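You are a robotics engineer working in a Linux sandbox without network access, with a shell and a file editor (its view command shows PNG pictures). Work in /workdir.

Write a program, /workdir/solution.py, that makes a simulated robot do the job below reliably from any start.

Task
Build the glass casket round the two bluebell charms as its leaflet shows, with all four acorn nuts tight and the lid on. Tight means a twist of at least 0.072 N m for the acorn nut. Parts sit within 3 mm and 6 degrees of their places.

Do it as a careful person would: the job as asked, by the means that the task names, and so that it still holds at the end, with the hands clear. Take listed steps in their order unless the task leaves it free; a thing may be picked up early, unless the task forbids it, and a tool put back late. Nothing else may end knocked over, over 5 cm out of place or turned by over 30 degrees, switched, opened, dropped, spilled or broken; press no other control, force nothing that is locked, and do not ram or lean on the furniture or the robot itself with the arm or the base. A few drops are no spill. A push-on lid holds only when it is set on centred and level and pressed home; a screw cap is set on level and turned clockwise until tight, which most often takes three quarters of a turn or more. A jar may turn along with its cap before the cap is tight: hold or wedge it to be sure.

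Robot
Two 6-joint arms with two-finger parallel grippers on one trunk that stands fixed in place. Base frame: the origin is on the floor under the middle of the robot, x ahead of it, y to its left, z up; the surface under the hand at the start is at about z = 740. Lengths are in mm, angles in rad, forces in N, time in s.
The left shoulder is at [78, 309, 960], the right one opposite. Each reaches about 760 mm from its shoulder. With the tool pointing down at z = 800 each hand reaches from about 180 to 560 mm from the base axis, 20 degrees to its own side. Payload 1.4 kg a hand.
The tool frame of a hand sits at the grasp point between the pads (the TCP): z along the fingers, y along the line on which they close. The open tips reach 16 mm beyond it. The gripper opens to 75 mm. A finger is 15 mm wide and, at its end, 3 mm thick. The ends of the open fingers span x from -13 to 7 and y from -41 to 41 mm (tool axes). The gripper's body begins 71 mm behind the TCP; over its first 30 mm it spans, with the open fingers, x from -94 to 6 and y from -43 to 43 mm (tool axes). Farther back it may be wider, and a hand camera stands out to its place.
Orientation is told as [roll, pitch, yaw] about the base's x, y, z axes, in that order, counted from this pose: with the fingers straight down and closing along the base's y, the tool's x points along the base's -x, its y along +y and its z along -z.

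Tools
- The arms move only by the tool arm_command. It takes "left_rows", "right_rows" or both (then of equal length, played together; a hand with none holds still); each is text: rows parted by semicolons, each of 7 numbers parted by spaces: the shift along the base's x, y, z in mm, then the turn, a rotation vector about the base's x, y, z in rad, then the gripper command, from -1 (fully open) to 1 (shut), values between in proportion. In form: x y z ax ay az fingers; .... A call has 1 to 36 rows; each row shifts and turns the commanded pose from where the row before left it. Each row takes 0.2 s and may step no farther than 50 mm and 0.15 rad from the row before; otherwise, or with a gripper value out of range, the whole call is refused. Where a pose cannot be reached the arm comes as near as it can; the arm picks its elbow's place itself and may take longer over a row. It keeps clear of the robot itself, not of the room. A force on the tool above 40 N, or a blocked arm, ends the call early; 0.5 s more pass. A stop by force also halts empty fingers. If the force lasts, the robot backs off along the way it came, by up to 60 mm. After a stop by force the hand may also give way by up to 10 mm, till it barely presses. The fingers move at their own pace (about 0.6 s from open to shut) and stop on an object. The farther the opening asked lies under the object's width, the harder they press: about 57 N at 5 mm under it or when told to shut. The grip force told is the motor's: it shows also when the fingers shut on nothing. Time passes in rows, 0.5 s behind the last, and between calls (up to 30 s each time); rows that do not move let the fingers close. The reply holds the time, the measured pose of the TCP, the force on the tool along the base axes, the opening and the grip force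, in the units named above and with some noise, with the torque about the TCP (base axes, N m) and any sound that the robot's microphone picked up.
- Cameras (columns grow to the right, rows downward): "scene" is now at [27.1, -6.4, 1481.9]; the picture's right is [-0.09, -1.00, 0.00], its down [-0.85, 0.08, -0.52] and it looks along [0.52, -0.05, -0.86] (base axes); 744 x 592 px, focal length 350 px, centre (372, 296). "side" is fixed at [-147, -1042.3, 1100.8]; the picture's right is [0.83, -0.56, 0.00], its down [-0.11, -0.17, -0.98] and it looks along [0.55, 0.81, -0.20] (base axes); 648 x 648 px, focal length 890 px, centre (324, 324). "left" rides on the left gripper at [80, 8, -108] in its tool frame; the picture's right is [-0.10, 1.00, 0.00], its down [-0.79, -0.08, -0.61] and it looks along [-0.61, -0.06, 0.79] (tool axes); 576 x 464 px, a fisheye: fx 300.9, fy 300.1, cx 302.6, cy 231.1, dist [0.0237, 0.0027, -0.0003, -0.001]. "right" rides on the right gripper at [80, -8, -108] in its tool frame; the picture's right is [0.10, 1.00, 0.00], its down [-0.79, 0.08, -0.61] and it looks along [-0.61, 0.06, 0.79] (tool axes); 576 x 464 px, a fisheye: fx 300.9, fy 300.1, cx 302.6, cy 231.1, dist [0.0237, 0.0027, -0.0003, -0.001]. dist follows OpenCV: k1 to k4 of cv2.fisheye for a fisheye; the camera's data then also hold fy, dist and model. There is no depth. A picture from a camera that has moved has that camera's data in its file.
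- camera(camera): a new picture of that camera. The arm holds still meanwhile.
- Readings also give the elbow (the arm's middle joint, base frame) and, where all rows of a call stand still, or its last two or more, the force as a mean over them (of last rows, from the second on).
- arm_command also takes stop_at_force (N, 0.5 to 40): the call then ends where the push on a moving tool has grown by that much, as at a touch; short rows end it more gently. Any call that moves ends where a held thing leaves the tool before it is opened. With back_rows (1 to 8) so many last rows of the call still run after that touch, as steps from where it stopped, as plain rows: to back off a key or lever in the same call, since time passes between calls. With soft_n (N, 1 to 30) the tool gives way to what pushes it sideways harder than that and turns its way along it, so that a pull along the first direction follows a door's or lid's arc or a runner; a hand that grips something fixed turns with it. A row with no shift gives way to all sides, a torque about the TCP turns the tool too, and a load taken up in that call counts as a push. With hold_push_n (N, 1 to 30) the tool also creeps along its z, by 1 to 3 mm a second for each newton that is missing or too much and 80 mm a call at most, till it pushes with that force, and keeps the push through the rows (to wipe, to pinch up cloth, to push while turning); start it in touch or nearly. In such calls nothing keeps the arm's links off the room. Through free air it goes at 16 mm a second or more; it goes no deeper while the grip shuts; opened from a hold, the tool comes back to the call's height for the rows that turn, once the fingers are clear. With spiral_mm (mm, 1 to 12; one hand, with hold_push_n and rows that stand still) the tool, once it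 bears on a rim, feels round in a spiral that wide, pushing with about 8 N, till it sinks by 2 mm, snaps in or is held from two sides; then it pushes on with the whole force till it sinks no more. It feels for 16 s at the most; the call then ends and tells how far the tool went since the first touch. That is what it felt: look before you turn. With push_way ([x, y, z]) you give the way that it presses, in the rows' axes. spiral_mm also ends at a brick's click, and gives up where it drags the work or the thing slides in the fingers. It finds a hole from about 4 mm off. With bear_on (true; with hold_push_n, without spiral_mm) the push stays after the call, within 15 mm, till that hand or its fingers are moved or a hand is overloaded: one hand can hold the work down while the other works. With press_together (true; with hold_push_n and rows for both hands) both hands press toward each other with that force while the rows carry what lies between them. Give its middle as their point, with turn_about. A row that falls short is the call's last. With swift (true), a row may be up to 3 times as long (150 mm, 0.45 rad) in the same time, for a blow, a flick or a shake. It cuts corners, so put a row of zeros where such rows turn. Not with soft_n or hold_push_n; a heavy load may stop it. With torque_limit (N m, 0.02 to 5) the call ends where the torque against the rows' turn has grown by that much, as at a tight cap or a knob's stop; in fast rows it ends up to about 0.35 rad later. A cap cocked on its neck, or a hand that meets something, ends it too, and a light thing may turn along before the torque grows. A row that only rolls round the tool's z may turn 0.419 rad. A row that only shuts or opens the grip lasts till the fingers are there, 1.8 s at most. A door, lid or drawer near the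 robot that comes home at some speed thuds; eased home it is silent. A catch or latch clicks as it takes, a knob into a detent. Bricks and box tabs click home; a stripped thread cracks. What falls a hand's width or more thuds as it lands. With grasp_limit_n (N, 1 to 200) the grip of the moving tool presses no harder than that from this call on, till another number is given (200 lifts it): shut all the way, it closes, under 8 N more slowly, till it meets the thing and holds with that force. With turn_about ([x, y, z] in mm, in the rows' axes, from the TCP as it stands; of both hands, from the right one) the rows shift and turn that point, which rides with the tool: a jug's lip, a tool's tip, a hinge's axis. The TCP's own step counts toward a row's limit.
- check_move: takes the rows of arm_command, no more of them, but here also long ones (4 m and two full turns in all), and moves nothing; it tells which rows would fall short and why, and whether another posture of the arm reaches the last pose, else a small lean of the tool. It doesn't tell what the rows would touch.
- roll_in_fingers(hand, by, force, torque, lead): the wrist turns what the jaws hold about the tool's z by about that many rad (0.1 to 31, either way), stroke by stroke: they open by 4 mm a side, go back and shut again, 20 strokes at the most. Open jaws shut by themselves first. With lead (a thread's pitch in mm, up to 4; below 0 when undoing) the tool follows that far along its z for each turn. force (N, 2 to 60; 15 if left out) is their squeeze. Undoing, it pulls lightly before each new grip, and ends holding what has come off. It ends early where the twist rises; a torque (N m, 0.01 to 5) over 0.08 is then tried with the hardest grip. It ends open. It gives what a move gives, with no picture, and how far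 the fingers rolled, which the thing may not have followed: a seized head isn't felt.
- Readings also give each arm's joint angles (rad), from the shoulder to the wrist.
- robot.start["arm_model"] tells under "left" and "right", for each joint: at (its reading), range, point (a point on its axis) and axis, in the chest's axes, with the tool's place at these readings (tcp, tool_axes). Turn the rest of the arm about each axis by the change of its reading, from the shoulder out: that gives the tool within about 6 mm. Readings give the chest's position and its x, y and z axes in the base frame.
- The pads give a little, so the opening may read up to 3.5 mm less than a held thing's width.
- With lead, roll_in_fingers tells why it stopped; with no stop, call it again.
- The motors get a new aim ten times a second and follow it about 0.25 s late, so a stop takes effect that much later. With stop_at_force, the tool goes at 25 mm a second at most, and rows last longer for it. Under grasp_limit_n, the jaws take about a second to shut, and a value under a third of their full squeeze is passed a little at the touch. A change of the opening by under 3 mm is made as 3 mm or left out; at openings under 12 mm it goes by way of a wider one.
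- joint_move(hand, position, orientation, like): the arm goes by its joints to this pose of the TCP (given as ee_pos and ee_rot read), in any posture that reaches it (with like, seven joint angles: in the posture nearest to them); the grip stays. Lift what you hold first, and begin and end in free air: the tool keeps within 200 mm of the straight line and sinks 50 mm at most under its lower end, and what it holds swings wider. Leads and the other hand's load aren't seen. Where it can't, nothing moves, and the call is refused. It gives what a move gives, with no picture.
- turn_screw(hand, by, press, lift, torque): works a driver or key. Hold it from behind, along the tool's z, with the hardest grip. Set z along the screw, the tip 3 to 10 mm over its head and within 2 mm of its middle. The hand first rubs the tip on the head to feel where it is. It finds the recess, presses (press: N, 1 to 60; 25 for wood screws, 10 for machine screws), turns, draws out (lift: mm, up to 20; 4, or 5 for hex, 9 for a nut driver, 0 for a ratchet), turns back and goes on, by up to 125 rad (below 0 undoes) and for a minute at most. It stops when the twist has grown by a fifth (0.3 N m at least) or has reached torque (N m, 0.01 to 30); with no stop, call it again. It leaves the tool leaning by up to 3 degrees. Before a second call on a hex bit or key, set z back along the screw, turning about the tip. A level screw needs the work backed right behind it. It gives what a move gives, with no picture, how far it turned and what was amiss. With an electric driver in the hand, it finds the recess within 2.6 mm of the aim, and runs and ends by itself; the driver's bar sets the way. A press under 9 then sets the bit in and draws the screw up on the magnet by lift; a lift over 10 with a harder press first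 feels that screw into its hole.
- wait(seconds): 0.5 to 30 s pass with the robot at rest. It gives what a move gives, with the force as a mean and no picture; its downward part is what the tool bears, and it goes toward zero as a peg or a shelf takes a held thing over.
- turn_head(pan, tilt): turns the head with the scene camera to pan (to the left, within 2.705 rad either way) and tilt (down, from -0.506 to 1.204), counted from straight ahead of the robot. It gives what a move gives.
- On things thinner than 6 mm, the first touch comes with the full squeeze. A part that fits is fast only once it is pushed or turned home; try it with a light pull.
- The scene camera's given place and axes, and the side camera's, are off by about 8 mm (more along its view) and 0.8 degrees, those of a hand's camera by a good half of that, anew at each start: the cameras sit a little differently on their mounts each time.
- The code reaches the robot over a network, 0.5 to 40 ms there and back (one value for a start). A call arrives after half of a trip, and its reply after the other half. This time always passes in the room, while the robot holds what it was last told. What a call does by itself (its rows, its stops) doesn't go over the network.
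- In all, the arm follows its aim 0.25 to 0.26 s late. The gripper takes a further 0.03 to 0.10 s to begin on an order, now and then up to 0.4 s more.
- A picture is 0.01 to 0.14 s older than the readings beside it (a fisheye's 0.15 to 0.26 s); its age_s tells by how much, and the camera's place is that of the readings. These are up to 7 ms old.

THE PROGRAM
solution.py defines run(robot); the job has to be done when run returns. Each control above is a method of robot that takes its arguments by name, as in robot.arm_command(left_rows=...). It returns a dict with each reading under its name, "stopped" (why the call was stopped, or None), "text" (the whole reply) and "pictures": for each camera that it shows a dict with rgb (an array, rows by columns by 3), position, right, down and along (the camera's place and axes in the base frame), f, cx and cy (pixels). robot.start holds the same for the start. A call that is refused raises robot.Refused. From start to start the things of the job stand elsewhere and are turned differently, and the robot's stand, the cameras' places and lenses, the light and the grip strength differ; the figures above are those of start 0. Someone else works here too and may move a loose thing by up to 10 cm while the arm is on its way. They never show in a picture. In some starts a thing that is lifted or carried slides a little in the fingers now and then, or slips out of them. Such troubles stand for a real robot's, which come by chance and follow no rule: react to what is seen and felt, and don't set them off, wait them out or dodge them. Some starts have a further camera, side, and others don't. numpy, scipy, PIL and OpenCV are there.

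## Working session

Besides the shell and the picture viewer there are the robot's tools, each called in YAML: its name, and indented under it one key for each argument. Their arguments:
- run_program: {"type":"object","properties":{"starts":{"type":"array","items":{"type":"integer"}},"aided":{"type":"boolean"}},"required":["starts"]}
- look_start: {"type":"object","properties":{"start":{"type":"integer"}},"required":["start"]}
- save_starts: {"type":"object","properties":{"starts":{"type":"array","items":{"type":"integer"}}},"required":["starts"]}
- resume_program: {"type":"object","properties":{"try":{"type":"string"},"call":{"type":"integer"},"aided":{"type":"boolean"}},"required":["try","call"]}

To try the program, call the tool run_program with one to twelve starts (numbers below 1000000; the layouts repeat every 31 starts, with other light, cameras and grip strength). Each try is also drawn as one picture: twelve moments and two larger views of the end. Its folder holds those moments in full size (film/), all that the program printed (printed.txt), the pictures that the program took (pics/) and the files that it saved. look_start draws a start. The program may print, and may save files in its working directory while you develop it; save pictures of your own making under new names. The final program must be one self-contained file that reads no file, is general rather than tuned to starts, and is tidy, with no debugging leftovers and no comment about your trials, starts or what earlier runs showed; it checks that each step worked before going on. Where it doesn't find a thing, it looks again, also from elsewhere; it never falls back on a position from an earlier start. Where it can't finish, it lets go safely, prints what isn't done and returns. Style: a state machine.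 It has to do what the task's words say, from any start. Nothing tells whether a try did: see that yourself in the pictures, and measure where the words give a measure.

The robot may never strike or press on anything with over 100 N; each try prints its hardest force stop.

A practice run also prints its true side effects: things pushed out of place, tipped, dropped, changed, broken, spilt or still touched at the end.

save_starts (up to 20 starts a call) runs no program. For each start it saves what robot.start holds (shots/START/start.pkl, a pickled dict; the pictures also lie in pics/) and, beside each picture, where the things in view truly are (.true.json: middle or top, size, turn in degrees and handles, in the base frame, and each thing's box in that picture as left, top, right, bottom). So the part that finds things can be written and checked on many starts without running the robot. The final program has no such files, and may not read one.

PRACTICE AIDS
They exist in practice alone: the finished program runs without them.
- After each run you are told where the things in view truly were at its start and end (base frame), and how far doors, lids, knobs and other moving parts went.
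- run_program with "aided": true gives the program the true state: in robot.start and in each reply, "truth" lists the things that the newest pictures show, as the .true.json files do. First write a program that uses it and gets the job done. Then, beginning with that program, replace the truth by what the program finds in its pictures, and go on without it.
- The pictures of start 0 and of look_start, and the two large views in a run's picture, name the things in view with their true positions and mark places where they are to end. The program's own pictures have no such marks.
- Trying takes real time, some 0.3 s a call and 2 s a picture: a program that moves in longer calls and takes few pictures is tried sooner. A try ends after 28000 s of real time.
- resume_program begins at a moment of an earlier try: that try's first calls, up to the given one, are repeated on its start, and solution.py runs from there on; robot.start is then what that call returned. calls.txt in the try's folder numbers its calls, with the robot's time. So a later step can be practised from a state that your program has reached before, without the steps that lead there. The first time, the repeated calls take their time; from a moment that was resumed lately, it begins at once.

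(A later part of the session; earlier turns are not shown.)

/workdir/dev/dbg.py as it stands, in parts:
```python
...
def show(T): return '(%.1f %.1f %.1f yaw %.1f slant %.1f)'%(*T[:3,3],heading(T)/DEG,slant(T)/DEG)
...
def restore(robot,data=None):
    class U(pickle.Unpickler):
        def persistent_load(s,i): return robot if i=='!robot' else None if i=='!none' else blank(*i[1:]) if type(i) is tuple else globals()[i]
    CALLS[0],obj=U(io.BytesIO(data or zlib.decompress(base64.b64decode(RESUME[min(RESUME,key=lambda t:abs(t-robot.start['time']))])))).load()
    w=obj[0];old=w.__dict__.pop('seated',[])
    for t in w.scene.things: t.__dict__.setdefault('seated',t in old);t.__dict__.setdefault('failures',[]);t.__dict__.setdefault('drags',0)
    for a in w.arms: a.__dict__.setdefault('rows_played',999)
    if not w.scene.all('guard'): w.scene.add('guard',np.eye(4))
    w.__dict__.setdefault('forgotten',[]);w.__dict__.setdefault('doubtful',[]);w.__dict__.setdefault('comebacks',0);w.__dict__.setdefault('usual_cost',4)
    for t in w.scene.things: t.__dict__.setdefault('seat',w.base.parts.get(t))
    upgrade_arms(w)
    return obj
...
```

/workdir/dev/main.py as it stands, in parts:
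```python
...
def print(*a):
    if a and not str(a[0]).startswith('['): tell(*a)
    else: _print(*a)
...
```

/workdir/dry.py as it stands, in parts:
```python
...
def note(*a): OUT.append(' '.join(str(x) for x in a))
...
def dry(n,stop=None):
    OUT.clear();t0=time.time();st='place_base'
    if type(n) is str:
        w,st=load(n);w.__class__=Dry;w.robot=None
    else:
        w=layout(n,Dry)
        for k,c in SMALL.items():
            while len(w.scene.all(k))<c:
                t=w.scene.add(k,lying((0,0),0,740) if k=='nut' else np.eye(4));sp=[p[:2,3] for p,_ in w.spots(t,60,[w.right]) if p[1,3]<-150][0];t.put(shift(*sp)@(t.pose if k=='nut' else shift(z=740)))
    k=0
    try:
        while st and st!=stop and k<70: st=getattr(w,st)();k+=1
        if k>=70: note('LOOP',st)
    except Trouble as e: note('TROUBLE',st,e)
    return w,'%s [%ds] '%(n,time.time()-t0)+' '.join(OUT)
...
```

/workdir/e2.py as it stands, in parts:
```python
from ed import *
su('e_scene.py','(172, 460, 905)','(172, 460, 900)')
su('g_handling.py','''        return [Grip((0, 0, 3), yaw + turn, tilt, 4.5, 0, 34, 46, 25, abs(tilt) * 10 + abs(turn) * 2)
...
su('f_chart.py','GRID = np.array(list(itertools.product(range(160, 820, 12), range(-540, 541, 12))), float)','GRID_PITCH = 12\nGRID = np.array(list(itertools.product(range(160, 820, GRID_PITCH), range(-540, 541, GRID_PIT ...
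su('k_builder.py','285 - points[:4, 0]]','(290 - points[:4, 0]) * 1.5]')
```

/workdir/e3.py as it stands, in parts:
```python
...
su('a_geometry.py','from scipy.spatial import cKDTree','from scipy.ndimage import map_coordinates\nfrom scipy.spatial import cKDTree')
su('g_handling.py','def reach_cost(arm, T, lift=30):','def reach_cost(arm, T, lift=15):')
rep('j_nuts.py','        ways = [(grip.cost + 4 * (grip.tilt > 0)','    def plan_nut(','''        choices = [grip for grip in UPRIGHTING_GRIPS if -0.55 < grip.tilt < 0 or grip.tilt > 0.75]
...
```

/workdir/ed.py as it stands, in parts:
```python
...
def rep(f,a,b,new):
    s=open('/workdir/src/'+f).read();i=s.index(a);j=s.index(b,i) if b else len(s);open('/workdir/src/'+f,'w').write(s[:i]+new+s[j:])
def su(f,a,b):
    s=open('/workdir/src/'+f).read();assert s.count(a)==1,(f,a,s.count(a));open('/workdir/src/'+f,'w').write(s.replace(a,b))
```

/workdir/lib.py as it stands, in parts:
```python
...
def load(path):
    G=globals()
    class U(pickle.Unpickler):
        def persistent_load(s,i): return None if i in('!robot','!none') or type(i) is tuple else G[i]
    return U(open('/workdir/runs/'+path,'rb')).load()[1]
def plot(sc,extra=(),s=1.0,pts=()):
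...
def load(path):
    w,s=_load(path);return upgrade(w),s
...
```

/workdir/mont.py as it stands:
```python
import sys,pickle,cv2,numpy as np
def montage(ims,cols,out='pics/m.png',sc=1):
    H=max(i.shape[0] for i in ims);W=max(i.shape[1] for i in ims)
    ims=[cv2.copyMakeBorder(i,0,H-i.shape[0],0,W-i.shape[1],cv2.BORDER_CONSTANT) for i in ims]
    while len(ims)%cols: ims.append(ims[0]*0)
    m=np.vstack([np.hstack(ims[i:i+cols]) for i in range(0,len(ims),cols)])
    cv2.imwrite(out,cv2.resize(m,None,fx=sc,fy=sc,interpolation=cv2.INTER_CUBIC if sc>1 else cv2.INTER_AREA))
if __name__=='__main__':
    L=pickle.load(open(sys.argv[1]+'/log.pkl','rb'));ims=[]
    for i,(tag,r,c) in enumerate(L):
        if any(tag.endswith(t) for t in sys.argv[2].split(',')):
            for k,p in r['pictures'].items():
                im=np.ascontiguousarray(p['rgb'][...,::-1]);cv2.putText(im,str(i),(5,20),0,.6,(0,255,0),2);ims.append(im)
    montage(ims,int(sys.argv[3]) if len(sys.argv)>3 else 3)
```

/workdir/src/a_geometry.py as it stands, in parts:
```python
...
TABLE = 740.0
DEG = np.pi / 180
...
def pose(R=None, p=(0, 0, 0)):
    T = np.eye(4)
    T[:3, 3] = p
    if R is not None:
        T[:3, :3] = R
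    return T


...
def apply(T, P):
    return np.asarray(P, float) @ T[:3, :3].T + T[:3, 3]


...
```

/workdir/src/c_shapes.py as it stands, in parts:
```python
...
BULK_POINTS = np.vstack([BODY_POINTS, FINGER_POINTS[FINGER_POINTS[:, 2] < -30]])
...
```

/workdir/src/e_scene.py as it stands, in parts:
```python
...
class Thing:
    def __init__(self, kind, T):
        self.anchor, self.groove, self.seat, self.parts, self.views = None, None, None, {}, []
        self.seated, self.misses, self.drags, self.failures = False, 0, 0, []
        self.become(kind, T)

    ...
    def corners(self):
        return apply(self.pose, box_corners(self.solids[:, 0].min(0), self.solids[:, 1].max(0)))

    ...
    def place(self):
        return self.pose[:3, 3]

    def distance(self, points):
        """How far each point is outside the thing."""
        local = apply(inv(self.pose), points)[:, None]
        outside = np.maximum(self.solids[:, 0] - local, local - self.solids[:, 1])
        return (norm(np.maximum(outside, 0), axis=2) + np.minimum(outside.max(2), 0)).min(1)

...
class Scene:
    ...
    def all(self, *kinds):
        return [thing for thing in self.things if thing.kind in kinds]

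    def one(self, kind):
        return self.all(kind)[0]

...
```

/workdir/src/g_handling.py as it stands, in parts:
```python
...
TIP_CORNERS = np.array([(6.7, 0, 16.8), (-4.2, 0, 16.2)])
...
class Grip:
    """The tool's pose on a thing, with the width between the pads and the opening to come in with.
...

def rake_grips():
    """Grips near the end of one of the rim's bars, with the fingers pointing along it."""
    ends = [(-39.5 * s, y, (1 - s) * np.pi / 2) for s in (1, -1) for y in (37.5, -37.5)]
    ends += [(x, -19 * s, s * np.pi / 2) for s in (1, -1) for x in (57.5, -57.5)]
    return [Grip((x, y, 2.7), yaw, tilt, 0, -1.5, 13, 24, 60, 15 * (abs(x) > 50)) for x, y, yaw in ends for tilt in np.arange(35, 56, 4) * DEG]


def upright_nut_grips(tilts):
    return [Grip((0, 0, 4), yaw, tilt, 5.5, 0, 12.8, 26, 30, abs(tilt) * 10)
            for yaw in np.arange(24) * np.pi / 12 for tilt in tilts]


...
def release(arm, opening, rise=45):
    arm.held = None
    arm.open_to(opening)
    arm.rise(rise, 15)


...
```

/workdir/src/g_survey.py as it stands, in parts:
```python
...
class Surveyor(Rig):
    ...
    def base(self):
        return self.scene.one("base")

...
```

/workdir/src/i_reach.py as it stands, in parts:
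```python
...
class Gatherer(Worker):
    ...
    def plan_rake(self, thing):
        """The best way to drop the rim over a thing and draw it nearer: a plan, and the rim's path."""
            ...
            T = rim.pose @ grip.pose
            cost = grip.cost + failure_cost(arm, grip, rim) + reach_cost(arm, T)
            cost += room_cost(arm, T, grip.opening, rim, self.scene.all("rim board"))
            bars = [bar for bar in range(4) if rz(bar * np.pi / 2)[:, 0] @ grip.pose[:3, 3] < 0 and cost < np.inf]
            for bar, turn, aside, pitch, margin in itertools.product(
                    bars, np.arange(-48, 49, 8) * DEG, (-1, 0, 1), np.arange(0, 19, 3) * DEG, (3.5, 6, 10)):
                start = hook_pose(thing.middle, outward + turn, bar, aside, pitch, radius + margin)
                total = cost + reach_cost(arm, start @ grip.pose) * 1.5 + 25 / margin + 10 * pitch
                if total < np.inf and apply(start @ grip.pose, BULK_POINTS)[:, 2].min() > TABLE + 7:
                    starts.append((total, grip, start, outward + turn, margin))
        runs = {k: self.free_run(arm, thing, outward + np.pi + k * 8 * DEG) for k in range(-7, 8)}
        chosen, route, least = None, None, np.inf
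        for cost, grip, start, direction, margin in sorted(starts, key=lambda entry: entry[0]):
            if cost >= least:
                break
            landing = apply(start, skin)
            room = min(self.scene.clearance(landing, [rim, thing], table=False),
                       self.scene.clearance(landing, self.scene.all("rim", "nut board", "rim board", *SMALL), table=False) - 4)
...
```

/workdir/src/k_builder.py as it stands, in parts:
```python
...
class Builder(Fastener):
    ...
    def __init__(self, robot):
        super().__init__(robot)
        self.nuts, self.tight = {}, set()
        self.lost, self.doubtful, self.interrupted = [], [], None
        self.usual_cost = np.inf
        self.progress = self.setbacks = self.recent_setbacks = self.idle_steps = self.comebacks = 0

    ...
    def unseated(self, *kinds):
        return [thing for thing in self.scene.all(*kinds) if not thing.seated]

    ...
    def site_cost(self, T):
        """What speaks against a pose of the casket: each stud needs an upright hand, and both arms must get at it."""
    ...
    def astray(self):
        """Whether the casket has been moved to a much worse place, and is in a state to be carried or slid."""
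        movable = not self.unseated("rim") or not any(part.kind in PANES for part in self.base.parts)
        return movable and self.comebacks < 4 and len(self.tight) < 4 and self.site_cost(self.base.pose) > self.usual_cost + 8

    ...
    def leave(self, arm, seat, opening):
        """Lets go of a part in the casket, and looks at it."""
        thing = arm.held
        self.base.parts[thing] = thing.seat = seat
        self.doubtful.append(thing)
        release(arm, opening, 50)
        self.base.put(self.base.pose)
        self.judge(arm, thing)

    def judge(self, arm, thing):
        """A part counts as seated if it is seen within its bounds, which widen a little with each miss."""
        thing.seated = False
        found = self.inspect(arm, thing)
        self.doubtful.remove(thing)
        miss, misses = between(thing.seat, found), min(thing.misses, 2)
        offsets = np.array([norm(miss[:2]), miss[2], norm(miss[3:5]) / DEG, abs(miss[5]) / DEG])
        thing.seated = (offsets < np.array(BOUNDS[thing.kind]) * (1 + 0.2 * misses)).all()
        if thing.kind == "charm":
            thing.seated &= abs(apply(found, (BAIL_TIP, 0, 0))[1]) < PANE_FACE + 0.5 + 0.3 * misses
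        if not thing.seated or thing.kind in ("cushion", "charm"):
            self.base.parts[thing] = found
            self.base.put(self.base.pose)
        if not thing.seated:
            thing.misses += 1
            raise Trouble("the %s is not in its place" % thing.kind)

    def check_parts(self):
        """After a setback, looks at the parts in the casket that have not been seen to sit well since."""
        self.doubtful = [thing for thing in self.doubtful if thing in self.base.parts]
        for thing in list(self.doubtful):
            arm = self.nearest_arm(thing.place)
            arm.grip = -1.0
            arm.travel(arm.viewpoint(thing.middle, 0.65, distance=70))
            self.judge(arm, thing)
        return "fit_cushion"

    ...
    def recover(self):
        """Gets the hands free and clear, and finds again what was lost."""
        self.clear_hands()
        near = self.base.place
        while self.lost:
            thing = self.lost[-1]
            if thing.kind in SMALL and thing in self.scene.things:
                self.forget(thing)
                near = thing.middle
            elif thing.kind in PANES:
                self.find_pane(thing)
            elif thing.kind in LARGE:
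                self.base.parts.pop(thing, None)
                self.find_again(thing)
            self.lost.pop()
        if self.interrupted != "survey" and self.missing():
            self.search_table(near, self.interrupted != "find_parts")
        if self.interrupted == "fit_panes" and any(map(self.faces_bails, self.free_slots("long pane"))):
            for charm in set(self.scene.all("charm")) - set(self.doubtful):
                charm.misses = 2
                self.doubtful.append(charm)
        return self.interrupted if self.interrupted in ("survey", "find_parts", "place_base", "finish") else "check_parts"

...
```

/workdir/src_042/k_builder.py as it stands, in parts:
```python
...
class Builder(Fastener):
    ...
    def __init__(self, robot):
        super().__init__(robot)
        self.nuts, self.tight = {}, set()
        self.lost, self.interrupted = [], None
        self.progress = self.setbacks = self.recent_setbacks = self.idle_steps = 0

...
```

```bash
cd /workdir && cat > e1.py <<'EOF'
from ed import *
rep('g_handling.py','def rake_grips():','def upright_nut_grips','''def rake_grips(rim):
    """Grips near the end of one of the rim's bars, with the fingers pointing along it. A short bar needs a deeper one."""
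    tilts, deep = np.arange(35, 56, 4) * DEG, -4 if rim.place[2] > TABLE + 8 else -1.5
    return [Grip((-39.5 * s, y, 2.7), (1 - s) * np.pi / 2, tilt, 0, -1.5, 13, 24, 60)
            for s in (1, -1) for y in (37.5, -37.5) for tilt in tilts] + [
            Grip((x, -19 * s, 2.7), s * np.pi / 2, tilt, 3.5, deep, 13, 24, 60, 15)
            for s in (1, -1) for x in (57.5, -57.5) for tilt in tilts]


''')
su('i_reach.py','rake_grips():','rake_grips(rim):')
su('i_reach.py','''                if total < np.inf and apply(start @ grip.pose, BULK_POINTS)[:, 2].min() > TABLE + 7:
''','''                if total < np.inf and all(apply(start @ grip.pose, points)[:, 2].min() > TABLE + gap
                                          for points, gap in ((BULK_POINTS, 7), (TIP_CORNERS, -1.1))):
''')
su('k_builder.py','self.lost, self.doubtful, self.interrupted = [], [], None','self.lost, self.interrupted = [], None')
su('k_builder.py','''        self.doubtful.append(thing)
        release(''','''        thing.doubtful = True
        release(''')
su('k_builder.py','        self.doubtful.remove(thing)\n','        thing.doubtful = False\n')
su('k_builder.py','''        self.doubtful = [thing for thing in self.doubtful if thing in self.base.parts]
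        for thing in list(self.doubtful):
''','''        for thing in [part for part in self.base.parts if part.doubtful]:
''')
su('k_builder.py','''            for charm in set(self.scene.all("charm")) - set(self.doubtful):
                charm.misses = 2
                self.doubtful.append(charm)
''','''            for charm in self.scene.all("charm"):
                charm.doubtful, charm.misses = charm.seated or charm.doubtful, 2
''')
su('e_scene.py',"self.seated, self.misses, self.drags, self.failures = False, 0, 0, []","self.seated, self.doubtful, self.misses, self.drags, self.failures = False, False, 0, 0, []")
su('../dev/dbg.py',"w.__dict__.setdefault('doubtful',[]);","")
su('../dev/dbg.py',"t.__dict__.setdefault('seat',w.base.parts.get(t))","t.__dict__.setdefault('seat',w.base.parts.get(t));t.__dict__.setdefault('doubtful',False)")
s=open('lib.py').read().replace("t.__dict__.setdefault('seated',t in old);t.__dict__.setdefault('failures',[])\n","t.__dict__.setdefault('seated',t in old);t.__dict__.setdefault('failures',[]);t.__dict__.setdefault('drags',0);t.__dict__.setdefault('doubtful',False)\n    w.__dict__.setdefault('comebacks',0);w.__dict__.setdefault('usual_cost',4)\n");open('lib.py','w').write(s)
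s=open('dry.py').read().replace("while st and st!=stop and k<70: st=getattr(w,st)();k+=1","""while st and st!=stop and k<70:
            if st in ("fit_charms", "fit_panes", "fit_nuts", "tighten_nuts") and w.astray(): st='bring_back';note('BACK',show(w.base.pose),round(min(w.site_cost(w.base.pose),999)))
            st=getattr(w,st)();k+=1""");open('dry.py','w').write(s)
EOF
python3 e1.py; export OMP_NUM_THREADS=1; time timeout 570 python3 dry.py $(seq 0 30) | cut -c1-420
```

```text
0 [26s] site (370.0 10.0 740.0 yaw  6 cushion:l t5 c1 >(364 180) base:r t14 c2 >(370 10) cushion:l t5 c4 | charm:r t10 c4 | charm:r t14 c6 | longP:l t0 c0 | shortP:l t0 c0 | shortP:l t5 c4 | RACK c5 [-60.  15.   0.] longP:l t5 c1 | RACK c0 [ 60. -15.   0.] nut:r t40 c17 >(382 140) nut:r t40 c14 >(388 199) rim:r t14 c3 | nut:l t0 c3 >(391 234) nut:l t-29 c7 up >(388 192) nut:l t0 c0 n31| nut:l t45 c7 up >(376 144) nut
1 [12s] site (370.0 -10.0 740.0 yaw 17 lid:r t0 c1 >(400 -180) charm:r t0 c1 >(364 -300) nut:l t0 c1 >(369 240) base:l t0 c0 >(370 -10) cushion:l t5 c4 | charm:r t0 c3 | TROUBLE fit_charms no rake
2 [24s] site (330.0 -20.0 740.0 yaw 13 lid:r t0 c2 >(316 -456) nut:r t0 c1 >(376 -163) nut:r t0 c1 >(417 -168) base:l t0 c0 >(330 -20) cushion:r t5 c4 | charm:r t0 c3 | charm:r t45 c32 >(316 132) charm:l t0 c3 | longP:l t0 c0 | longP:l t0 c0 | shortP:l t0 c0 | shortP:l t5 c1 | rim:r t0 c0 | nut:r t-35 c6 up >(328 -324) nut:r t0 c0 n33| nut:r t35 c10 up >(328 -156) nut:r t0 c0 n33| nut:l t35 c20 up >(328 120) nut:l t0
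3 [25s] site (370.0 10.0 740.0 yaw  10 lid:r t0 c1 >(400 -144) cushion:r t25 c6 >(376 -420) base:l t14 c2 >(370 10) cushion:r t5 c4 | charm:r t45 c16 >(364 -408) charm:r t0 c3 | charm:r t45 c19 >(364 -408) charm:r t0 c3 | longP:l t0 c0 | shortP:l t0 c0 | longP:l t5 c0 | shortP:l t10 c1 | rim:r t20 c7 | nut:r t-25 c9 up >(376 -336) nut:r t0 c0 n33| nut:r t-29 c10 up >(376 -336) nut:r t0 c0 n31| nut:r t20 c7 up >(376 1
4 [28s] site (410.0 0.0 740.0 yaw 9 45 cushion:r t14 c4 >(412 -420) nut:r t10 c2 >(417 -276) base:l t25 c4 >(410 0) cushion:r t5 c4 | charm:r t5 c4 | charm:r t20 c7 | longP:l t0 c0 | shortP:l t0 c0 | shortP:l t20 c3 | RACK c3 [-40.   0.   0.] longP:l t14 c3 | RACK c0 [40.  0.  0.] RAKE nut c42 rim:r t25 c17 | nut:r t-35 c7 up >(424 -372) nut:r t0 c0 n31| nut:r t0 c4 >(424 -379) nut:r t-35 c7 up >(424 -276) nut:r t0 c
5 [44s] site (350.0 -40.0 740.0 yaw 30 lid:r t0 c2 >(292 -192) cushion:l t5 c4 >(460 60) nut:r t0 c1 >(408 -150) nut:r t0 c2 >(412 -391) base:r t0 c0 >(350 -40) cushion:l t5 c4 | charm:r t0 c3 | charm:r t-35 c34 >(448 72) charm:l t0 c4 | RACK c29 [-90. -45. -12.] longP:l t-10 c4 | shortP:l t5 c0 | shortP:r t35 c6 | longP:r t40 c7 | RACK c9 [60. 30. 12.] nut:r t45 c16 >(367 -485) rim:r t0 c0 | nut:r t-10 c5 >(460 -161
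6 [41s] site (370.0 -10.0 740.0 yaw 8 lid:r t0 c2 >(364 -336) base:l t0 c0 >(370 -10) cushion:l t5 c4 | charm:r t0 c3 | charm:r t10 c5 | longP:l t0 c0 | shortP:l t0 c0 | shortP:l t14 c2 | longP:l t10 c5 | RAKE nut c10 rim:l t25 c17 | nut:r t10 c3 >(379 -234) nut:l t45 c7 up >(376 132) nut:l t0 c0 n33| nut:r t-35 c7 up >(376 -228) nut:r t0 c0 n33| nut:l t-29 c7 up >(376 132) nut:l t0 c0 n31| nut:r t40 c13 up >(376 -22
7 [21s] site (370.0 10.0 740.0 yaw  6 lid:r t0 c1 >(364 -288) base:l t0 c0 >(370 10) cushion:l t5 c4 | charm:r t0 c4 | charm:r t45 c21 >(364 180) charm:l t0 c3 | longP:l t5 c0 | shortP:l t0 c0 | longP:l t0 c0 | shortP:l t10 c1 | nut:l t40 c14 >(381 144) rim:r t25 c17 | nut:l t40 c9 up >(376 192) nut:l t0 c0 n31| nut:l t-25 c9 up >(376 144) nut:l t0 c0 n33| nut:l t45 c15 up >(340 -156) nut:r t0 c0 n31| nut:r t45 c9 up
8 [21s] site (370.0 10.0 740.0 yaw  8 cushion:r t14 c3 >(364 -156) base:l t0 c0 >(370 10) cushion:r t5 c4 | charm:r t0 c3 | charm:r t29 c11 >(364 -144) charm:r t0 c3 | longP:l t5 c0 | longP:l t0 c0 | shortP:l t0 c0 | shortP:l t10 c1 | nut:r t45 c23 >(369 -135) rim:r t14 c3 | nut:r t45 c8 up >(376 -216) nut:r t0 c0 n31| nut:r t-25 c12 up >(376 -216) nut:r t0 c0 n33| nut:r t-25 c11 up >(388 132) nut:l t0 c0 n31| nut:r 
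9 [21s] site (370.0 10.0 740.0 yaw  14 lid:r t0 c2 >(364 -396) cushion:l t5 c3 >(400 144) nut:r t0 c1 >(424 -187) base:l t14 c2 >(370 10) cushion:l t5 c4 | charm:r t0 c3 | charm:r t0 c3 | longP:l t0 c0 | shortP:l t0 c0 | longP:l t5 c0 | shortP:l t10 c1 | rim:r t14 c3 | nut:l t35 c24 up >(376 -132) nut:r t0 c0 n33| nut:r t-25 c12 up >(376 -132) nut:r t0 c0 n31| nut:r t-25 c13 up >(376 144) nut:l t0 c0 n33| nut:r t45 c
10 [45s] site (370.0 10.0 740.0 yaw  10 lid:r t5 c3 >(376 -156) cushion:l t5 c1 >(376 168) base:l t0 c0 >(370 10) cushion:l t5 c4 | charm:r t0 c4 | RAKE charm c6 charm:r t35 c13 >(364 156) charm:l t0 c3 | longP:l t0 c0 | shortP:l t0 c0 | shortP:l t10 c1 | longP:l t0 c1 | RAKE nut c5 nut:r t40 c17 >(379 150) rim:r t20 c4 | nut:r t-35 c7 up >(376 -360) nut:r t0 c0 n33| nut:l t35 c20 up >(376 144) nut:l t0 c0 n33| nut:r
11 [20s] site (370.0 20.0 740.0 yaw  12 cushion:l t5 c1 >(364 192) base:r t14 c2 >(370 20) cushion:l t5 c4 | charm:l t0 c3 | charm:r t0 c4 | longP:l t5 c0 | shortP:l t0 c0 | shortP:l t20 c3 | longP:l t-14 c5 | nut:r t45 c14 >(391 -126) nut:r t45 c23 >(381 156) rim:r t0 c0 | nut:r t-29 c7 up >(376 -240) nut:r t0 c0 n31| nut:r t-35 c6 up >(376 -204) nut:r t0 c0 n33| nut:l t-25 c13 up >(388 156) nut:l t0 c0 n31| nut:l t
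12 [38s] site (370.0 10.0 740.0 yaw  14 lid:r t0 c2 >(376 -420) nut:l t0 c1 >(384 137) base:l t0 c0 >(370 10) cushion:l t5 c4 | charm:r t0 c3 | RAKE charm c11 charm:r t40 c13 >(376 216) charm:l t0 c3 | longP:l t5 c0 | shortP:l t0 c0 | shortP:l t10 c5 | RACK c5 [-70.   0.   0.] longP:l t0 c0 | RACK c0 [70.  0.  0.] rim:r t25 c17 | nut:r t-35 c7 up >(388 -120) nut:r t0 c0 n31| nut:l t-35 c6 up >(388 144) nut:l t0 c0 n3
13 [19s] site (410.0 0.0 740.0 yaw 9 44 lid:r t0 c3 >(436 -420) base:l t35 c6 >(410 0) cushion:l t10 c6 | charm:r t0 c3 | charm:r t0 c3 | longP:l t14 c3 | shortP:l t0 c0 | shortP:l t20 c5 | RACK c5 [-70.   0.   0.] longP:l t0 c0 | RACK c0 [70.  0.  0.] rim:r t20 c12 | nut:r t-25 c10 up >(424 -180) nut:r t0 c0 n31| nut:r t0 c0 n31| nut:r t45 c15 up >(388 120) nut:l t0 c0 n31| nut:r t45 c15 up >(388 120) nut:l t0 c0 n3
14 [34s] site (370.0 10.0 740.0 yaw  14 lid:r t0 c1 >(388 -144) cushion:r t5 c2 >(364 -324) charm:r t0 c2 >(364 -432) base:l t-5 c1 >(370 10) cushion:r t5 c4 | charm:r t0 c3 | charm:r t0 c3 | TROUBLE fit_panes no rack plan
15 [28s] site (370.0 20.0 740.0 yaw  8 nut:r t0 c1 >(412 -223) base:l t0 c0 >(370 20) cushion:l t5 c4 | charm:r t0 c3 | charm:r t0 c3 | longP:l t0 c0 | shortP:l t0 c0 | shortP:l t5 c1 | longP:l t0 c4 | RAKE nut c4 nut:r t40 c17 >(372 149) rim:r t10 c2 | nut:r t-29 c8 up >(376 -384) nut:r t0 c0 n33| nut:l t-25 c8 up >(376 156) nut:l t0 c0 n33| nut:r t-25 c9 up >(412 -216) nut:r t0 c0 n31| nut:r t0 c3 >(408 -222) nut:r
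16 [27s] site (370.0 10.0 740.0 yaw  10 lid:r t0 c2 >(364 -432) cushion:l t5 c2 >(352 180) base:l t5 c1 >(370 10) cushion:l t5 c4 | charm:r t0 c3 | charm:r t20 c6 | longP:l t5 c0 | shortP:l t0 c0 | shortP:l t10 c1 | longP:l t0 c2 | RAKE nut c4 rim:r t20 c5 | nut:r t-25 c9 up >(400 -120) nut:r t0 c0 n31| nut:r t-29 c7 up >(376 -132) nut:r t0 c0 n33| nut:r t-25 c9 up >(376 144) nut:l t0 c0 n31| nut:r t35 c5 >(369 -128)
17 [26s] site (370.0 10.0 740.0 yaw  6 cushion:r t5 c3 >(376 -216) base:l t5 c1 >(370 10) cushion:r t5 c4 | charm:r t29 c17 >(364 -216) charm:r t0 c3 | charm:r t45 c25 >(364 -216) charm:r t0 c3 | longP:l t5 c0 | shortP:l t0 c0 | shortP:l t10 c1 | longP:l t-10 c6 | rim:r t0 c0 | nut:r t-35 c6 up >(376 -204) nut:r t0 c0 n31| nut:r t0 c3 >(369 -204) nut:r t-29 c7 up >(376 -204) nut:r t0 c0 n33| nut:r t45 c11 up >(484 60
18 [23s] site (330.0 20.0 740.0 yaw  5 cushion:l t5 c1 >(328 192) base:l t0 c0 >(330 20) cushion:l t5 c4 | charm:r t0 c3 | charm:r t0 c3 | longP:l t0 c0 | longP:l t0 c0 | shortP:l t0 c0 | shortP:l t0 c0 | rim:r t0 c0 | nut:r t-35 c6 up >(340 -192) nut:r t0 c0 n33| nut:r t-35 c6 up >(340 -192) nut:r t0 c0 n31| nut:l t-14 c3 >(347 156) nut:r t-25 c8 up >(340 156) nut:l t0 c0 n33| nut:r t5 c3 >(333 -192) nut:r t-35 c6 u
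19 [44s] site (330.0 -10.0 740.0 yaw 4 lid:r t0 c2 >(328 -456) base:l t0 c0 >(330 -10) cushion:l t5 c4 | charm:r t0 c3 | RAKE charm c7 charm:r t35 c10 >(316 144) charm:l t0 c3 | longP:l t0 c0 | longP:l t0 c0 | shortP:l t0 c0 | shortP:l t5 c0 | nut:r t29 c30 >(321 132) nut:r t25 c16 >(391 138) rim:r t0 c0 | nut:r t-35 c7 up >(412 -132) nut:r t0 c0 n32| nut:l t-29 c6 up >(328 132) nut:l t0 c0 n31| nut:l t35 c17 up >(32
20 [54s] site (410.0 0.0 740.0 yaw 9 52 lid:l t35 c9 >(412 312) charm:r t0 c4 >(400 -132) nut:l t14 c4 >(480 221) base:l t0 c0 >(410 0) cushion:l t5 c4 | charm:r t0 c3 | charm:r t0 c3 | longP:l t0 c0 | shortP:l t0 c0 | shortP:l t25 c13 | RACK c15 [ 10.  15. -24.] longP:l t45 c10 | RACK c2 [-10. -15.  24.] RAKE nut c22 nut:r t45 c27 >(424 185) rim:r t35 c17 >(412 168) rim:l t0 c0 | nut:l t45 c8 up >(424 192) nut:l t0 
21 [28s] site (330.0 -20.0 740.0 yaw 5 lid:r t0 c1 >(316 -264) base:l t0 c0 >(330 -20) cushion:l t5 c4 | charm:r t0 c3 | charm:r t20 c13 | longP:l t0 c0 | longP:l t0 c0 | shortP:l t0 c0 | shortP:l t5 c1 | rim:r t14 c2 | nut:l t-35 c5 up >(328 132) nut:l t0 c0 n31| nut:r t5 c2 >(335 -156) nut:l t-25 c8 up >(328 120) nut:l t0 c0 n33| nut:r t0 c2 >(321 -156) nut:r t-35 c6 up >(364 -156) nut:r t0 c0 n33| nut:r t10 c3 >(3
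22 [37s] site (350.0 -40.0 740.0 yaw 26 lid:r t0 c4 >(400 -156) cushion:r t5 c3 >(436 -420) nut:r t0 c4 >(475 -90) base:l t0 c0 >(350 -40) cushion:r t5 c4 | charm:r t0 c3 | charm:r t45 c15 >(412 -432) charm:r t0 c3 | longP:l t40 c7 | shortP:l t35 c6 | shortP:l t45 c8 | RACK c17 [-20.   0. -12.] longP:l t40 c11 | rim:r t0 c0 | nut:r t35 c12 up >(412 -444) nut:r t0 c0 n33| nut:r t10 c5 >(381 -423) nut:r t-25 c10 up >(3
23 [25s] site (330.0 20.0 740.0 yaw  9 cushion:l t5 c1 >(328 168) charm:r t0 c1 >(328 -312) base:l t0 c0 >(330 20) cushion:l t5 c4 | charm:r t0 c3 | charm:r t20 c11 | longP:l t0 c0 | longP:l t0 c0 | shortP:l t0 c0 | shortP:l t0 c0 | rim:r t0 c0 | nut:r t-25 c8 up >(340 -120) nut:r t0 c0 n33| nut:r t0 c2 >(335 -120) nut:l t-25 c8 up >(328 -156) nut:r t0 c0 n31| nut:r t0 c2 >(321 -120) nut:r t-29 c7 up >(364 156) nut:l
24 [17s] site (370.0 10.0 740.0 yaw  14 lid:r t0 c1 >(400 -180) cushion:r t5 c2 >(448 -264) nut:l t0 c0 >(369 144) base:l t14 c2 >(370 10) cushion:r t5 c4 | charm:r t0 c3 | charm:r t20 c15 | longP:l t5 c0 | shortP:l t0 c0 | shortP:l t10 c1 | longP:l t14 c6 | rim:r t10 c2 | nut:r t45 c8 up >(376 -288) nut:r t0 c0 n31| nut:l t-25 c8 up >(376 144) nut:l t0 c0 n31| nut:r t45 c13 up >(376 180) nut:l t0 c0 n33| nut:r t45 c
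25 [44s] site (370.0 10.0 740.0 yaw  10 cushion:l t5 c1 >(364 180) nut:r t0 c1 >(400 -211) base:l t10 c1 >(370 10) cushion:l t5 c4 | charm:r t0 c3 | RAKE charm c9 charm:r t40 c19 >(364 156) charm:l t0 c3 | longP:l t5 c0 | shortP:l t0 c0 | shortP:l t5 c9 | RACK c6 [-80.   0.   0.] longP:l t0 c0 | RACK c0 [80.  0.  0.] nut:r t0 c27 >(369 -372) rim:r t0 c0 | nut:r t-25 c9 up >(448 -204) nut:r t0 c0 n31| nut:r t-25 c17 u
26 [64s] site (370.0 10.0 740.0 yaw  10 lid:r t0 c1 >(388 -144) nut:l t0 c1 >(417 144) base:l t0 c0 >(370 10) cushion:l t5 c4 | charm:r t0 c3 | RAKE charm c13 charm:r t40 c11 >(364 168) charm:l t0 c3 | longP:l t5 c0 | shortP:l t0 c0 | shortP:l t10 c6 | RACK c5 [-70.   0.   0.] longP:l t0 c0 | RACK c0 [70.  0.  0.] RAKE nut c8 nut:r t40 c13 >(369 168) rim:r t20 c3 | nut:r t-29 c9 up >(376 -336) nut:r t0 c0 n31| nut:l 
27 [37s] site (370.0 10.0 740.0 yaw  6 lid:r t0 c2 >(388 -348) base:l t0 c0 >(370 10) cushion:l t5 c4 | charm:r t0 c3 | RAKE charm c3 charm:r t35 c10 >(364 156) charm:l t0 c3 | longP:l t5 c0 | shortP:l t0 c0 | shortP:l t5 c8 | RACK c6 [-70.  15.   0.] longP:l t0 c0 | RACK c0 [ 70. -15.   0.] rim:r t20 c8 | nut:r t35 c20 up >(376 -120) nut:r t0 c0 n31| nut:r t45 c7 up >(376 -132) nut:r t0 c0 n33| nut:r t45 c13 up >(37
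28 [35s] site (370.0 10.0 740.0 yaw  10 lid:r t0 c1 >(388 -144) cushion:l t5 c3 >(352 168) base:l t14 c3 >(370 10) cushion:l t5 c4 | charm:r t0 c3 | charm:r t40 c15 >(364 156) charm:l t0 c3 | longP:l t5 c0 | shortP:l t0 c0 | longP:l t-5 c0 | shortP:l t10 c1 | rim:r t20 c5 | nut:r t-25 c9 up >(376 -228) nut:r t0 c0 n31| nut:r t0 c11 >(369 -228) nut:r t-29 c7 up >(376 -228) nut:r t0 c0 n33| nut:l t35 c20 up >(376 144) 
29 [31s] site (330.0 -20.0 740.0 yaw 13 lid:r t0 c1 >(400 -168) nut:l t0 c1 >(321 276) nut:r t0 c1 >(321 -300) base:l t0 c0 >(330 -20) cushion:l t5 c4 | charm:r t0 c3 | RAKE charm c3 charm:r t40 c12 >(316 144) charm:l t0 c3 | longP:l t0 c0 | shortP:l t0 c0 | longP:l t0 c0 | shortP:l t5 c1 | rim:r t0 c0 | nut:r t0 c3 >(331 -258) nut:r t-35 c6 up >(328 -252) nut:r t0 c0 n33| nut:l t-29 c6 up >(328 132) nut:l t0 c0 n31|
30 [23s] site (350.0 40.0 740.0 yaw  7 lid:r t0 c1 >(316 -252) base:l t0 c0 >(350 40) cushion:l t5 c4 | charm:l t0 c3 | charm:r t45 c28 >(304 192) charm:l t0 c3 | longP:l t0 c0 | longP:l t0 c0 | shortP:l t0 c0 | shortP:l t0 c0 | rim:l t0 c0 | nut:r t-35 c7 up >(424 -240) nut:r t0 c0 n31| nut:l t45 c14 up >(280 144) nut:l t0 c0 n31| nut:l t-5 c2 >(276 137) nut:l t-35 c5 up >(280 144) nut:l t0 c0 n33| nut:r t0 c0 up >(
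real	8m19.212s
user	14m34.417s
sys	0m1.252s
```

```bash
cd /workdir && export OMP_NUM_THREADS=1 && cat > t6.py <<'EOF'
from dry import *
from multiprocessing import Pool
def f(n):
    w,s=dry(n);print(s)
    return plot(w.scene)
ims=Pool(2).map(f,[1,14]);cv2.imwrite('pics/m.png',np.vstack([a[100:700] for a in ims]))
EOF
python3 t6.py
```

```text
1 [15s] site (370.0 -10.0 740.0 yaw 17 lid:r t0 c1 >(400 -180) charm:r t0 c1 >(364 -300) nut:l t0 c1 >(369 240) base:l t0 c0 >(370 -10) cushion:l t5 c4 | charm:r t0 c3 | TROUBLE fit_charms no rake
14 [34s] site (370.0 10.0 740.0 yaw  14 lid:r t0 c1 >(388 -144) cushion:r t5 c2 >(364 -324) charm:r t0 c2 >(364 -432) base:l t-5 c1 >(370 10) cushion:r t5 c4 | charm:r t0 c3 | charm:r t0 c3 | TROUBLE fit_panes no rack plan
```

View /workdir/pics/m.png

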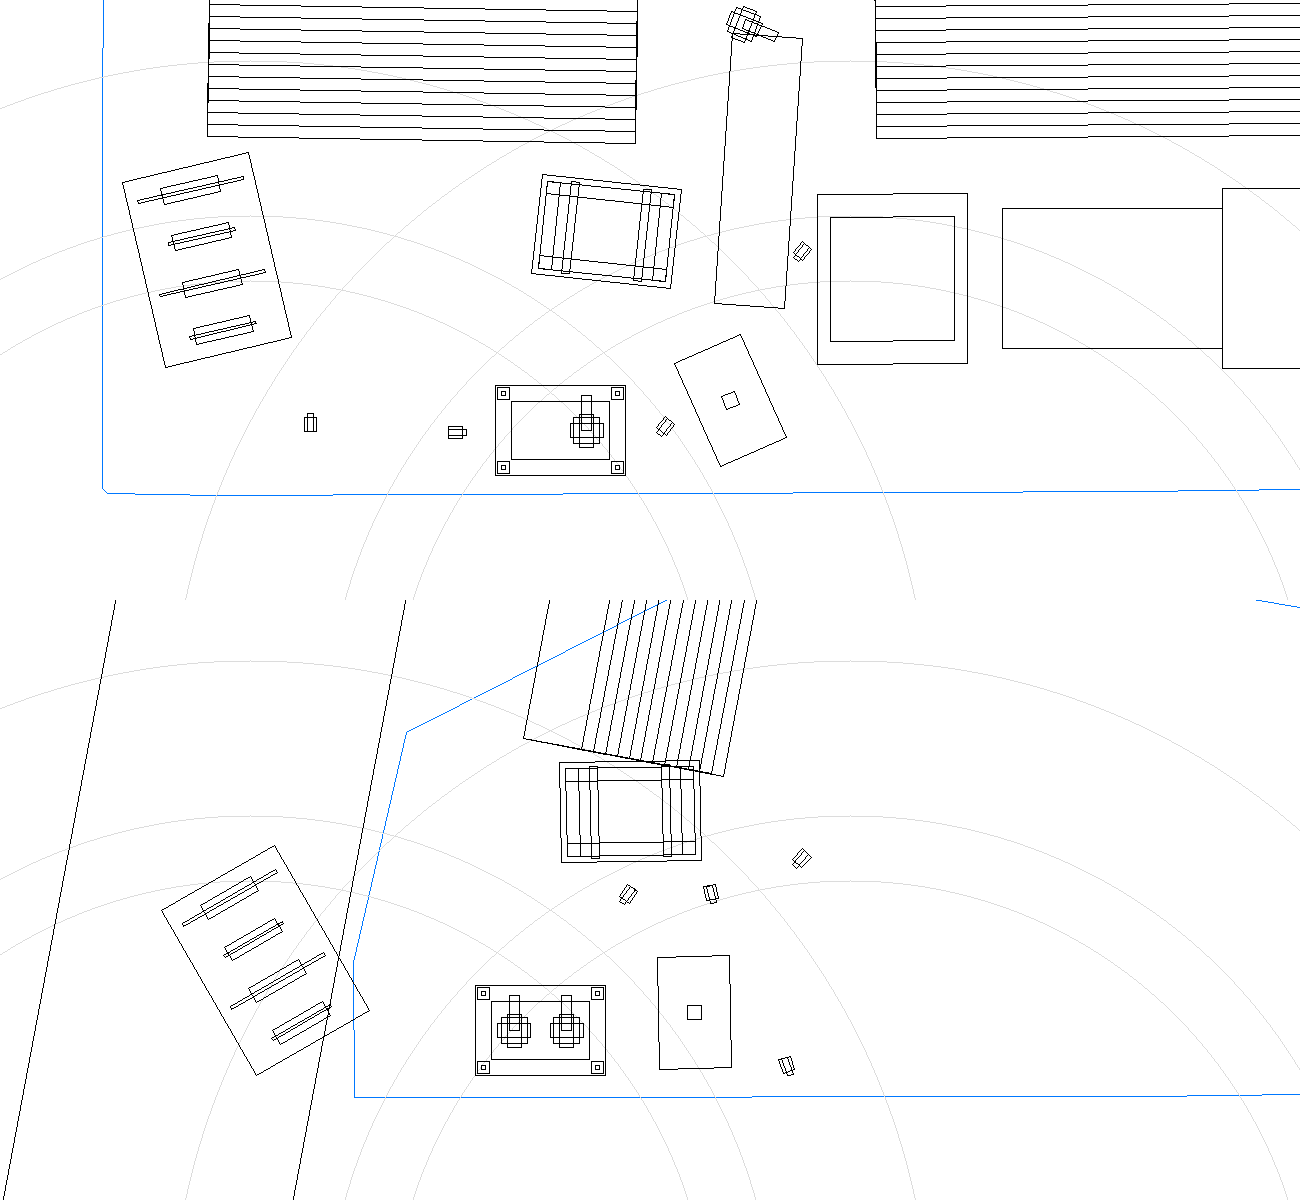

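```bash
cd /workdir && export OMP_NUM_THREADS=1 && grep -n "take \|rake\|site" runs/042_start94/detail.txt | head -20 | cut -c1-200; cat > t6.py <<'EOF'
from dry import *
import lib
w,s=dry(1)
c=w.unseated('charm')[0];print(show(c.pose),w.right.distance(c.middle))
rim=w.scene.one('rim')
def old(rim):
    ends = [(-39.5 * s, y, (1 - s) * np.pi / 2) for s in (1, -1) for y in (37.5, -37.5)]
    ends += [(x, -19 * s, s * np.pi / 2) for s in (1, -1) for x in (57.5, -57.5)]
    return [Grip((x, y, 2.7), yaw, tilt, 0, -1.5, 13, 24, 60) for x, y, yaw in ends for tilt in np.arange(35, 56, 4) * DEG]
print([round(apply(g.pose,TIP_CORNERS)[:,2].min(),1) for g in rake_grips(rim)])
lib.rake_grips=old
p,r=w.plan_rake(c);print(p and (p.cost,p.grip.tilt/DEG,p.grip.pose[:3,3]))
EOF
python3 t6.py
```

```text
98:[84] site (370.0 100.0 740.0 yaw 90.0 slant 0.0) 14.1
99:[84] take cushion left tilt 5 cost 1.84 (404.0 164.3 739.6 yaw 27.2 slant 0.0) -> (376.0 276.0 740.0 yaw 84.5 slant 0.0)
106:[102] take nut right tilt 10 cost 1.85 (360.3 92.7 746.4 yaw -1.7 slant 90.0) -> (393.0 -156.0 746.5 yaw 0.0 slant 90.0)
113:[122] take base left tilt 0 cost 0.0 (562.1 133.6 740.2 yaw -121.3 slant 0.0) -> (370.0 100.0 740.0 yaw 90.0 slant 0.0)
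124:[148] take cushion left tilt 5 cost 4.56 (376.9 276.4 740.0 yaw 84.7 slant 0.0) -> (370.9 99.4 752.1 yaw -90.0 slant 0.0)
142:[168] take charm right tilt 0 cost 5.4 (364.7 -48.0 740.1 yaw 174.1 slant 0.0) -> (370.5 74.2 761.9 yaw 179.7 slant 0.0)
169:[204] take charm left tilt 10 cost 10.29 (371.3 72.8 762.7 yaw 178.3 slant 5.3) -> (370.1 73.5 761.8 yaw 179.7 slant 0.0)
201:[260] take rim right tilt 55 cost 9.57 (569.2 -56.4 757.3 yaw 84.6 slant 0.0) -> (754.0 -203.9 750.5 yaw 16.5 slant 9.0)
205:[276]    rake over (-0.00 -0.49 12.07 | -0.14 0.04 0.06) 38.13
206:[284]    rake down (4.20 0.03 -3.07 | -0.05 -1.17 -0.09)
207:[301]    rake end (-0.72 0.23 -1.05 | 0.08 0.22 -0.02)
212:[324] take charm right tilt 40 cost 18.1 (671.7 -226.0 748.3 yaw -98.4 slant 0.0) -> (364.0 252.0 740.0 yaw -60.0 slant 0.0)
219:[350] take charm left tilt 0 cost 6.72 (365.0 254.4 740.1 yaw -59.6 slant 0.0) -> (370.4 125.1 761.7 yaw 179.6 slant 0.0)
244:[387] take long pane left tilt 0 cost 0.0 (518.1 338.1 747.9 yaw -76.9 slant 0.0) -> (333.6 99.7 751.9 yaw -90.5 slant 0.0)
267:[419] take long pane left tilt -15 cost 2.62 (334.4 99.2 749.2 yaw -90.2 slant 0.1) -> (333.5 99.3 751.7 yaw -90.2 slant 0.0)
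298:[480] take short pane left tilt 0 cost 0.03 (471.7 327.2 747.9 yaw -76.8 slant 0.0) -> (368.2 154.0 751.9 yaw 1.2 slant 0.0)
317:[521] take short pane left tilt 0 cost 4.63 (565.2 349.0 748.2 yaw -76.9 slant 0.0) -> (370.3 40.2 751.9 yaw -179.3 slant 0.0)
336:[554] take rack left tilt 0 cost 6.02 (540.7 343.6 740.0 yaw -76.8 slant 0.0) -> (470.7 328.6 740.0 yaw -76.8 slant 0.0)
344:[571] take long pane left tilt 0 cost 0.01 (539.9 343.8 748.0 yaw -76.8 slant 0.0) -> (406.2 98.3 751.9 yaw 90.7 slant 0.0)
373:[624] take long pane left tilt -10 cost 1.75 (407.0 98.9 754.1 yaw 91.0 slant 1.2) -> (406.5 98.2 751.8 yaw 90.8 slant 0.0)
(776.2 -193.6 746.0 yaw -111.0 slant 0.0) 724.0857201580525
[np.float64(-0.8), np.float64(-1.1), np.float64(-1.4), np.float64(-1.5), np.float64(-1.5), np.float64(-1.5), np.float64(-0.8), np.float64(-1.1), np.float64(-1.4), np.float64(-1.5), np.float64(-1.5), np.float64(-1.5), np.float64(-0.8), np.float64(-1.1), np.float64(-1.4), np.float64(-1.5), np.float64(-1.5), np.float64(-1.5), np.float64(-0.8), np.float64(-1.1), np.float64(-1.4), np.float64(-1.5), np.float64(-1.5), np.float64(-1.5), np.float64(-3.7), np.float64(-3.8), np.float64(-4.0), np.float64(-4.0), np.float64(-4.0), np.float64(-4.0), np.float64(-3.7), np.float64(-3.8), np.float64(-4.0), np.float64(-4.0), np.float64(-4.0), np.float64(-4.0), np.float64(-3.7), np.float64(-3.8), np.float64(-4.0), np.float64(-4.0), np.float64(-4.0), np.float64(-4.0), np.float64(-3.7), np.float64(-3.8), np.float64(-4.0), np.float64(-4.0), np.float64(-4.0), np.float64(-4.0)]
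None
```

```bash
cd /workdir && export OMP_NUM_THREADS=1 && cat > t6.py <<'EOF'
from dry import *
import lib
w,s=dry(1)
c=w.unseated('charm')[0];print(show(c.pose),w.right.distance(c.middle),c.corners()[:,2].max())
for z in(746,748.3):
    c.pose[2,3]=z
    p,r=w.plan_rake(c);print(z,p and (p.cost,p.grip.tilt/DEG,p.grip.pose[:3,3]))
w,s=load('042_start94/'+[f for f in sorted(os.listdir('runs/042_start94')) if 'fit_charms' in f][2]);print([show(c.pose) for c in w.unseated('charm')])
p,r=w.plan_rake(w.unseated('charm')[0]);print(p and (p.cost,p.grip.tilt/DEG,p.grip.pose[:3,3]))
EOF
python3 t6.py; ls runs/042_start94 | grep ck_ | head -12
```

```text
(776.2 -193.6 746.0 yaw -111.0 slant 0.0) 724.0857201580525 757.0
746 None
748.3 (np.float64(10.067515649757297), np.float64(55.0), array([ 52.44, -37.5 ,  13.62]))
['(773.7 -193.5 746.4 yaw -112.3 slant 20.1)']
(np.float64(9.568401973344566), np.float64(55.0), array([-52.44,  37.5 ,  13.62]))
ck_0043_find_parts.pkl
ck_0084_place_base.pkl
ck_0102_place_base.pkl
ck_0122_place_base.pkl
ck_0148_fit_cushion.pkl
ck_0148_place_base.pkl
ck_0168_fit_charms.pkl
ck_0204_fit_charms.pkl
ck_0204_recover.pkl
ck_0260_fit_charms.pkl
ck_0387_fit_charms.pkl
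ck_0387_fit_panes.pkl
```

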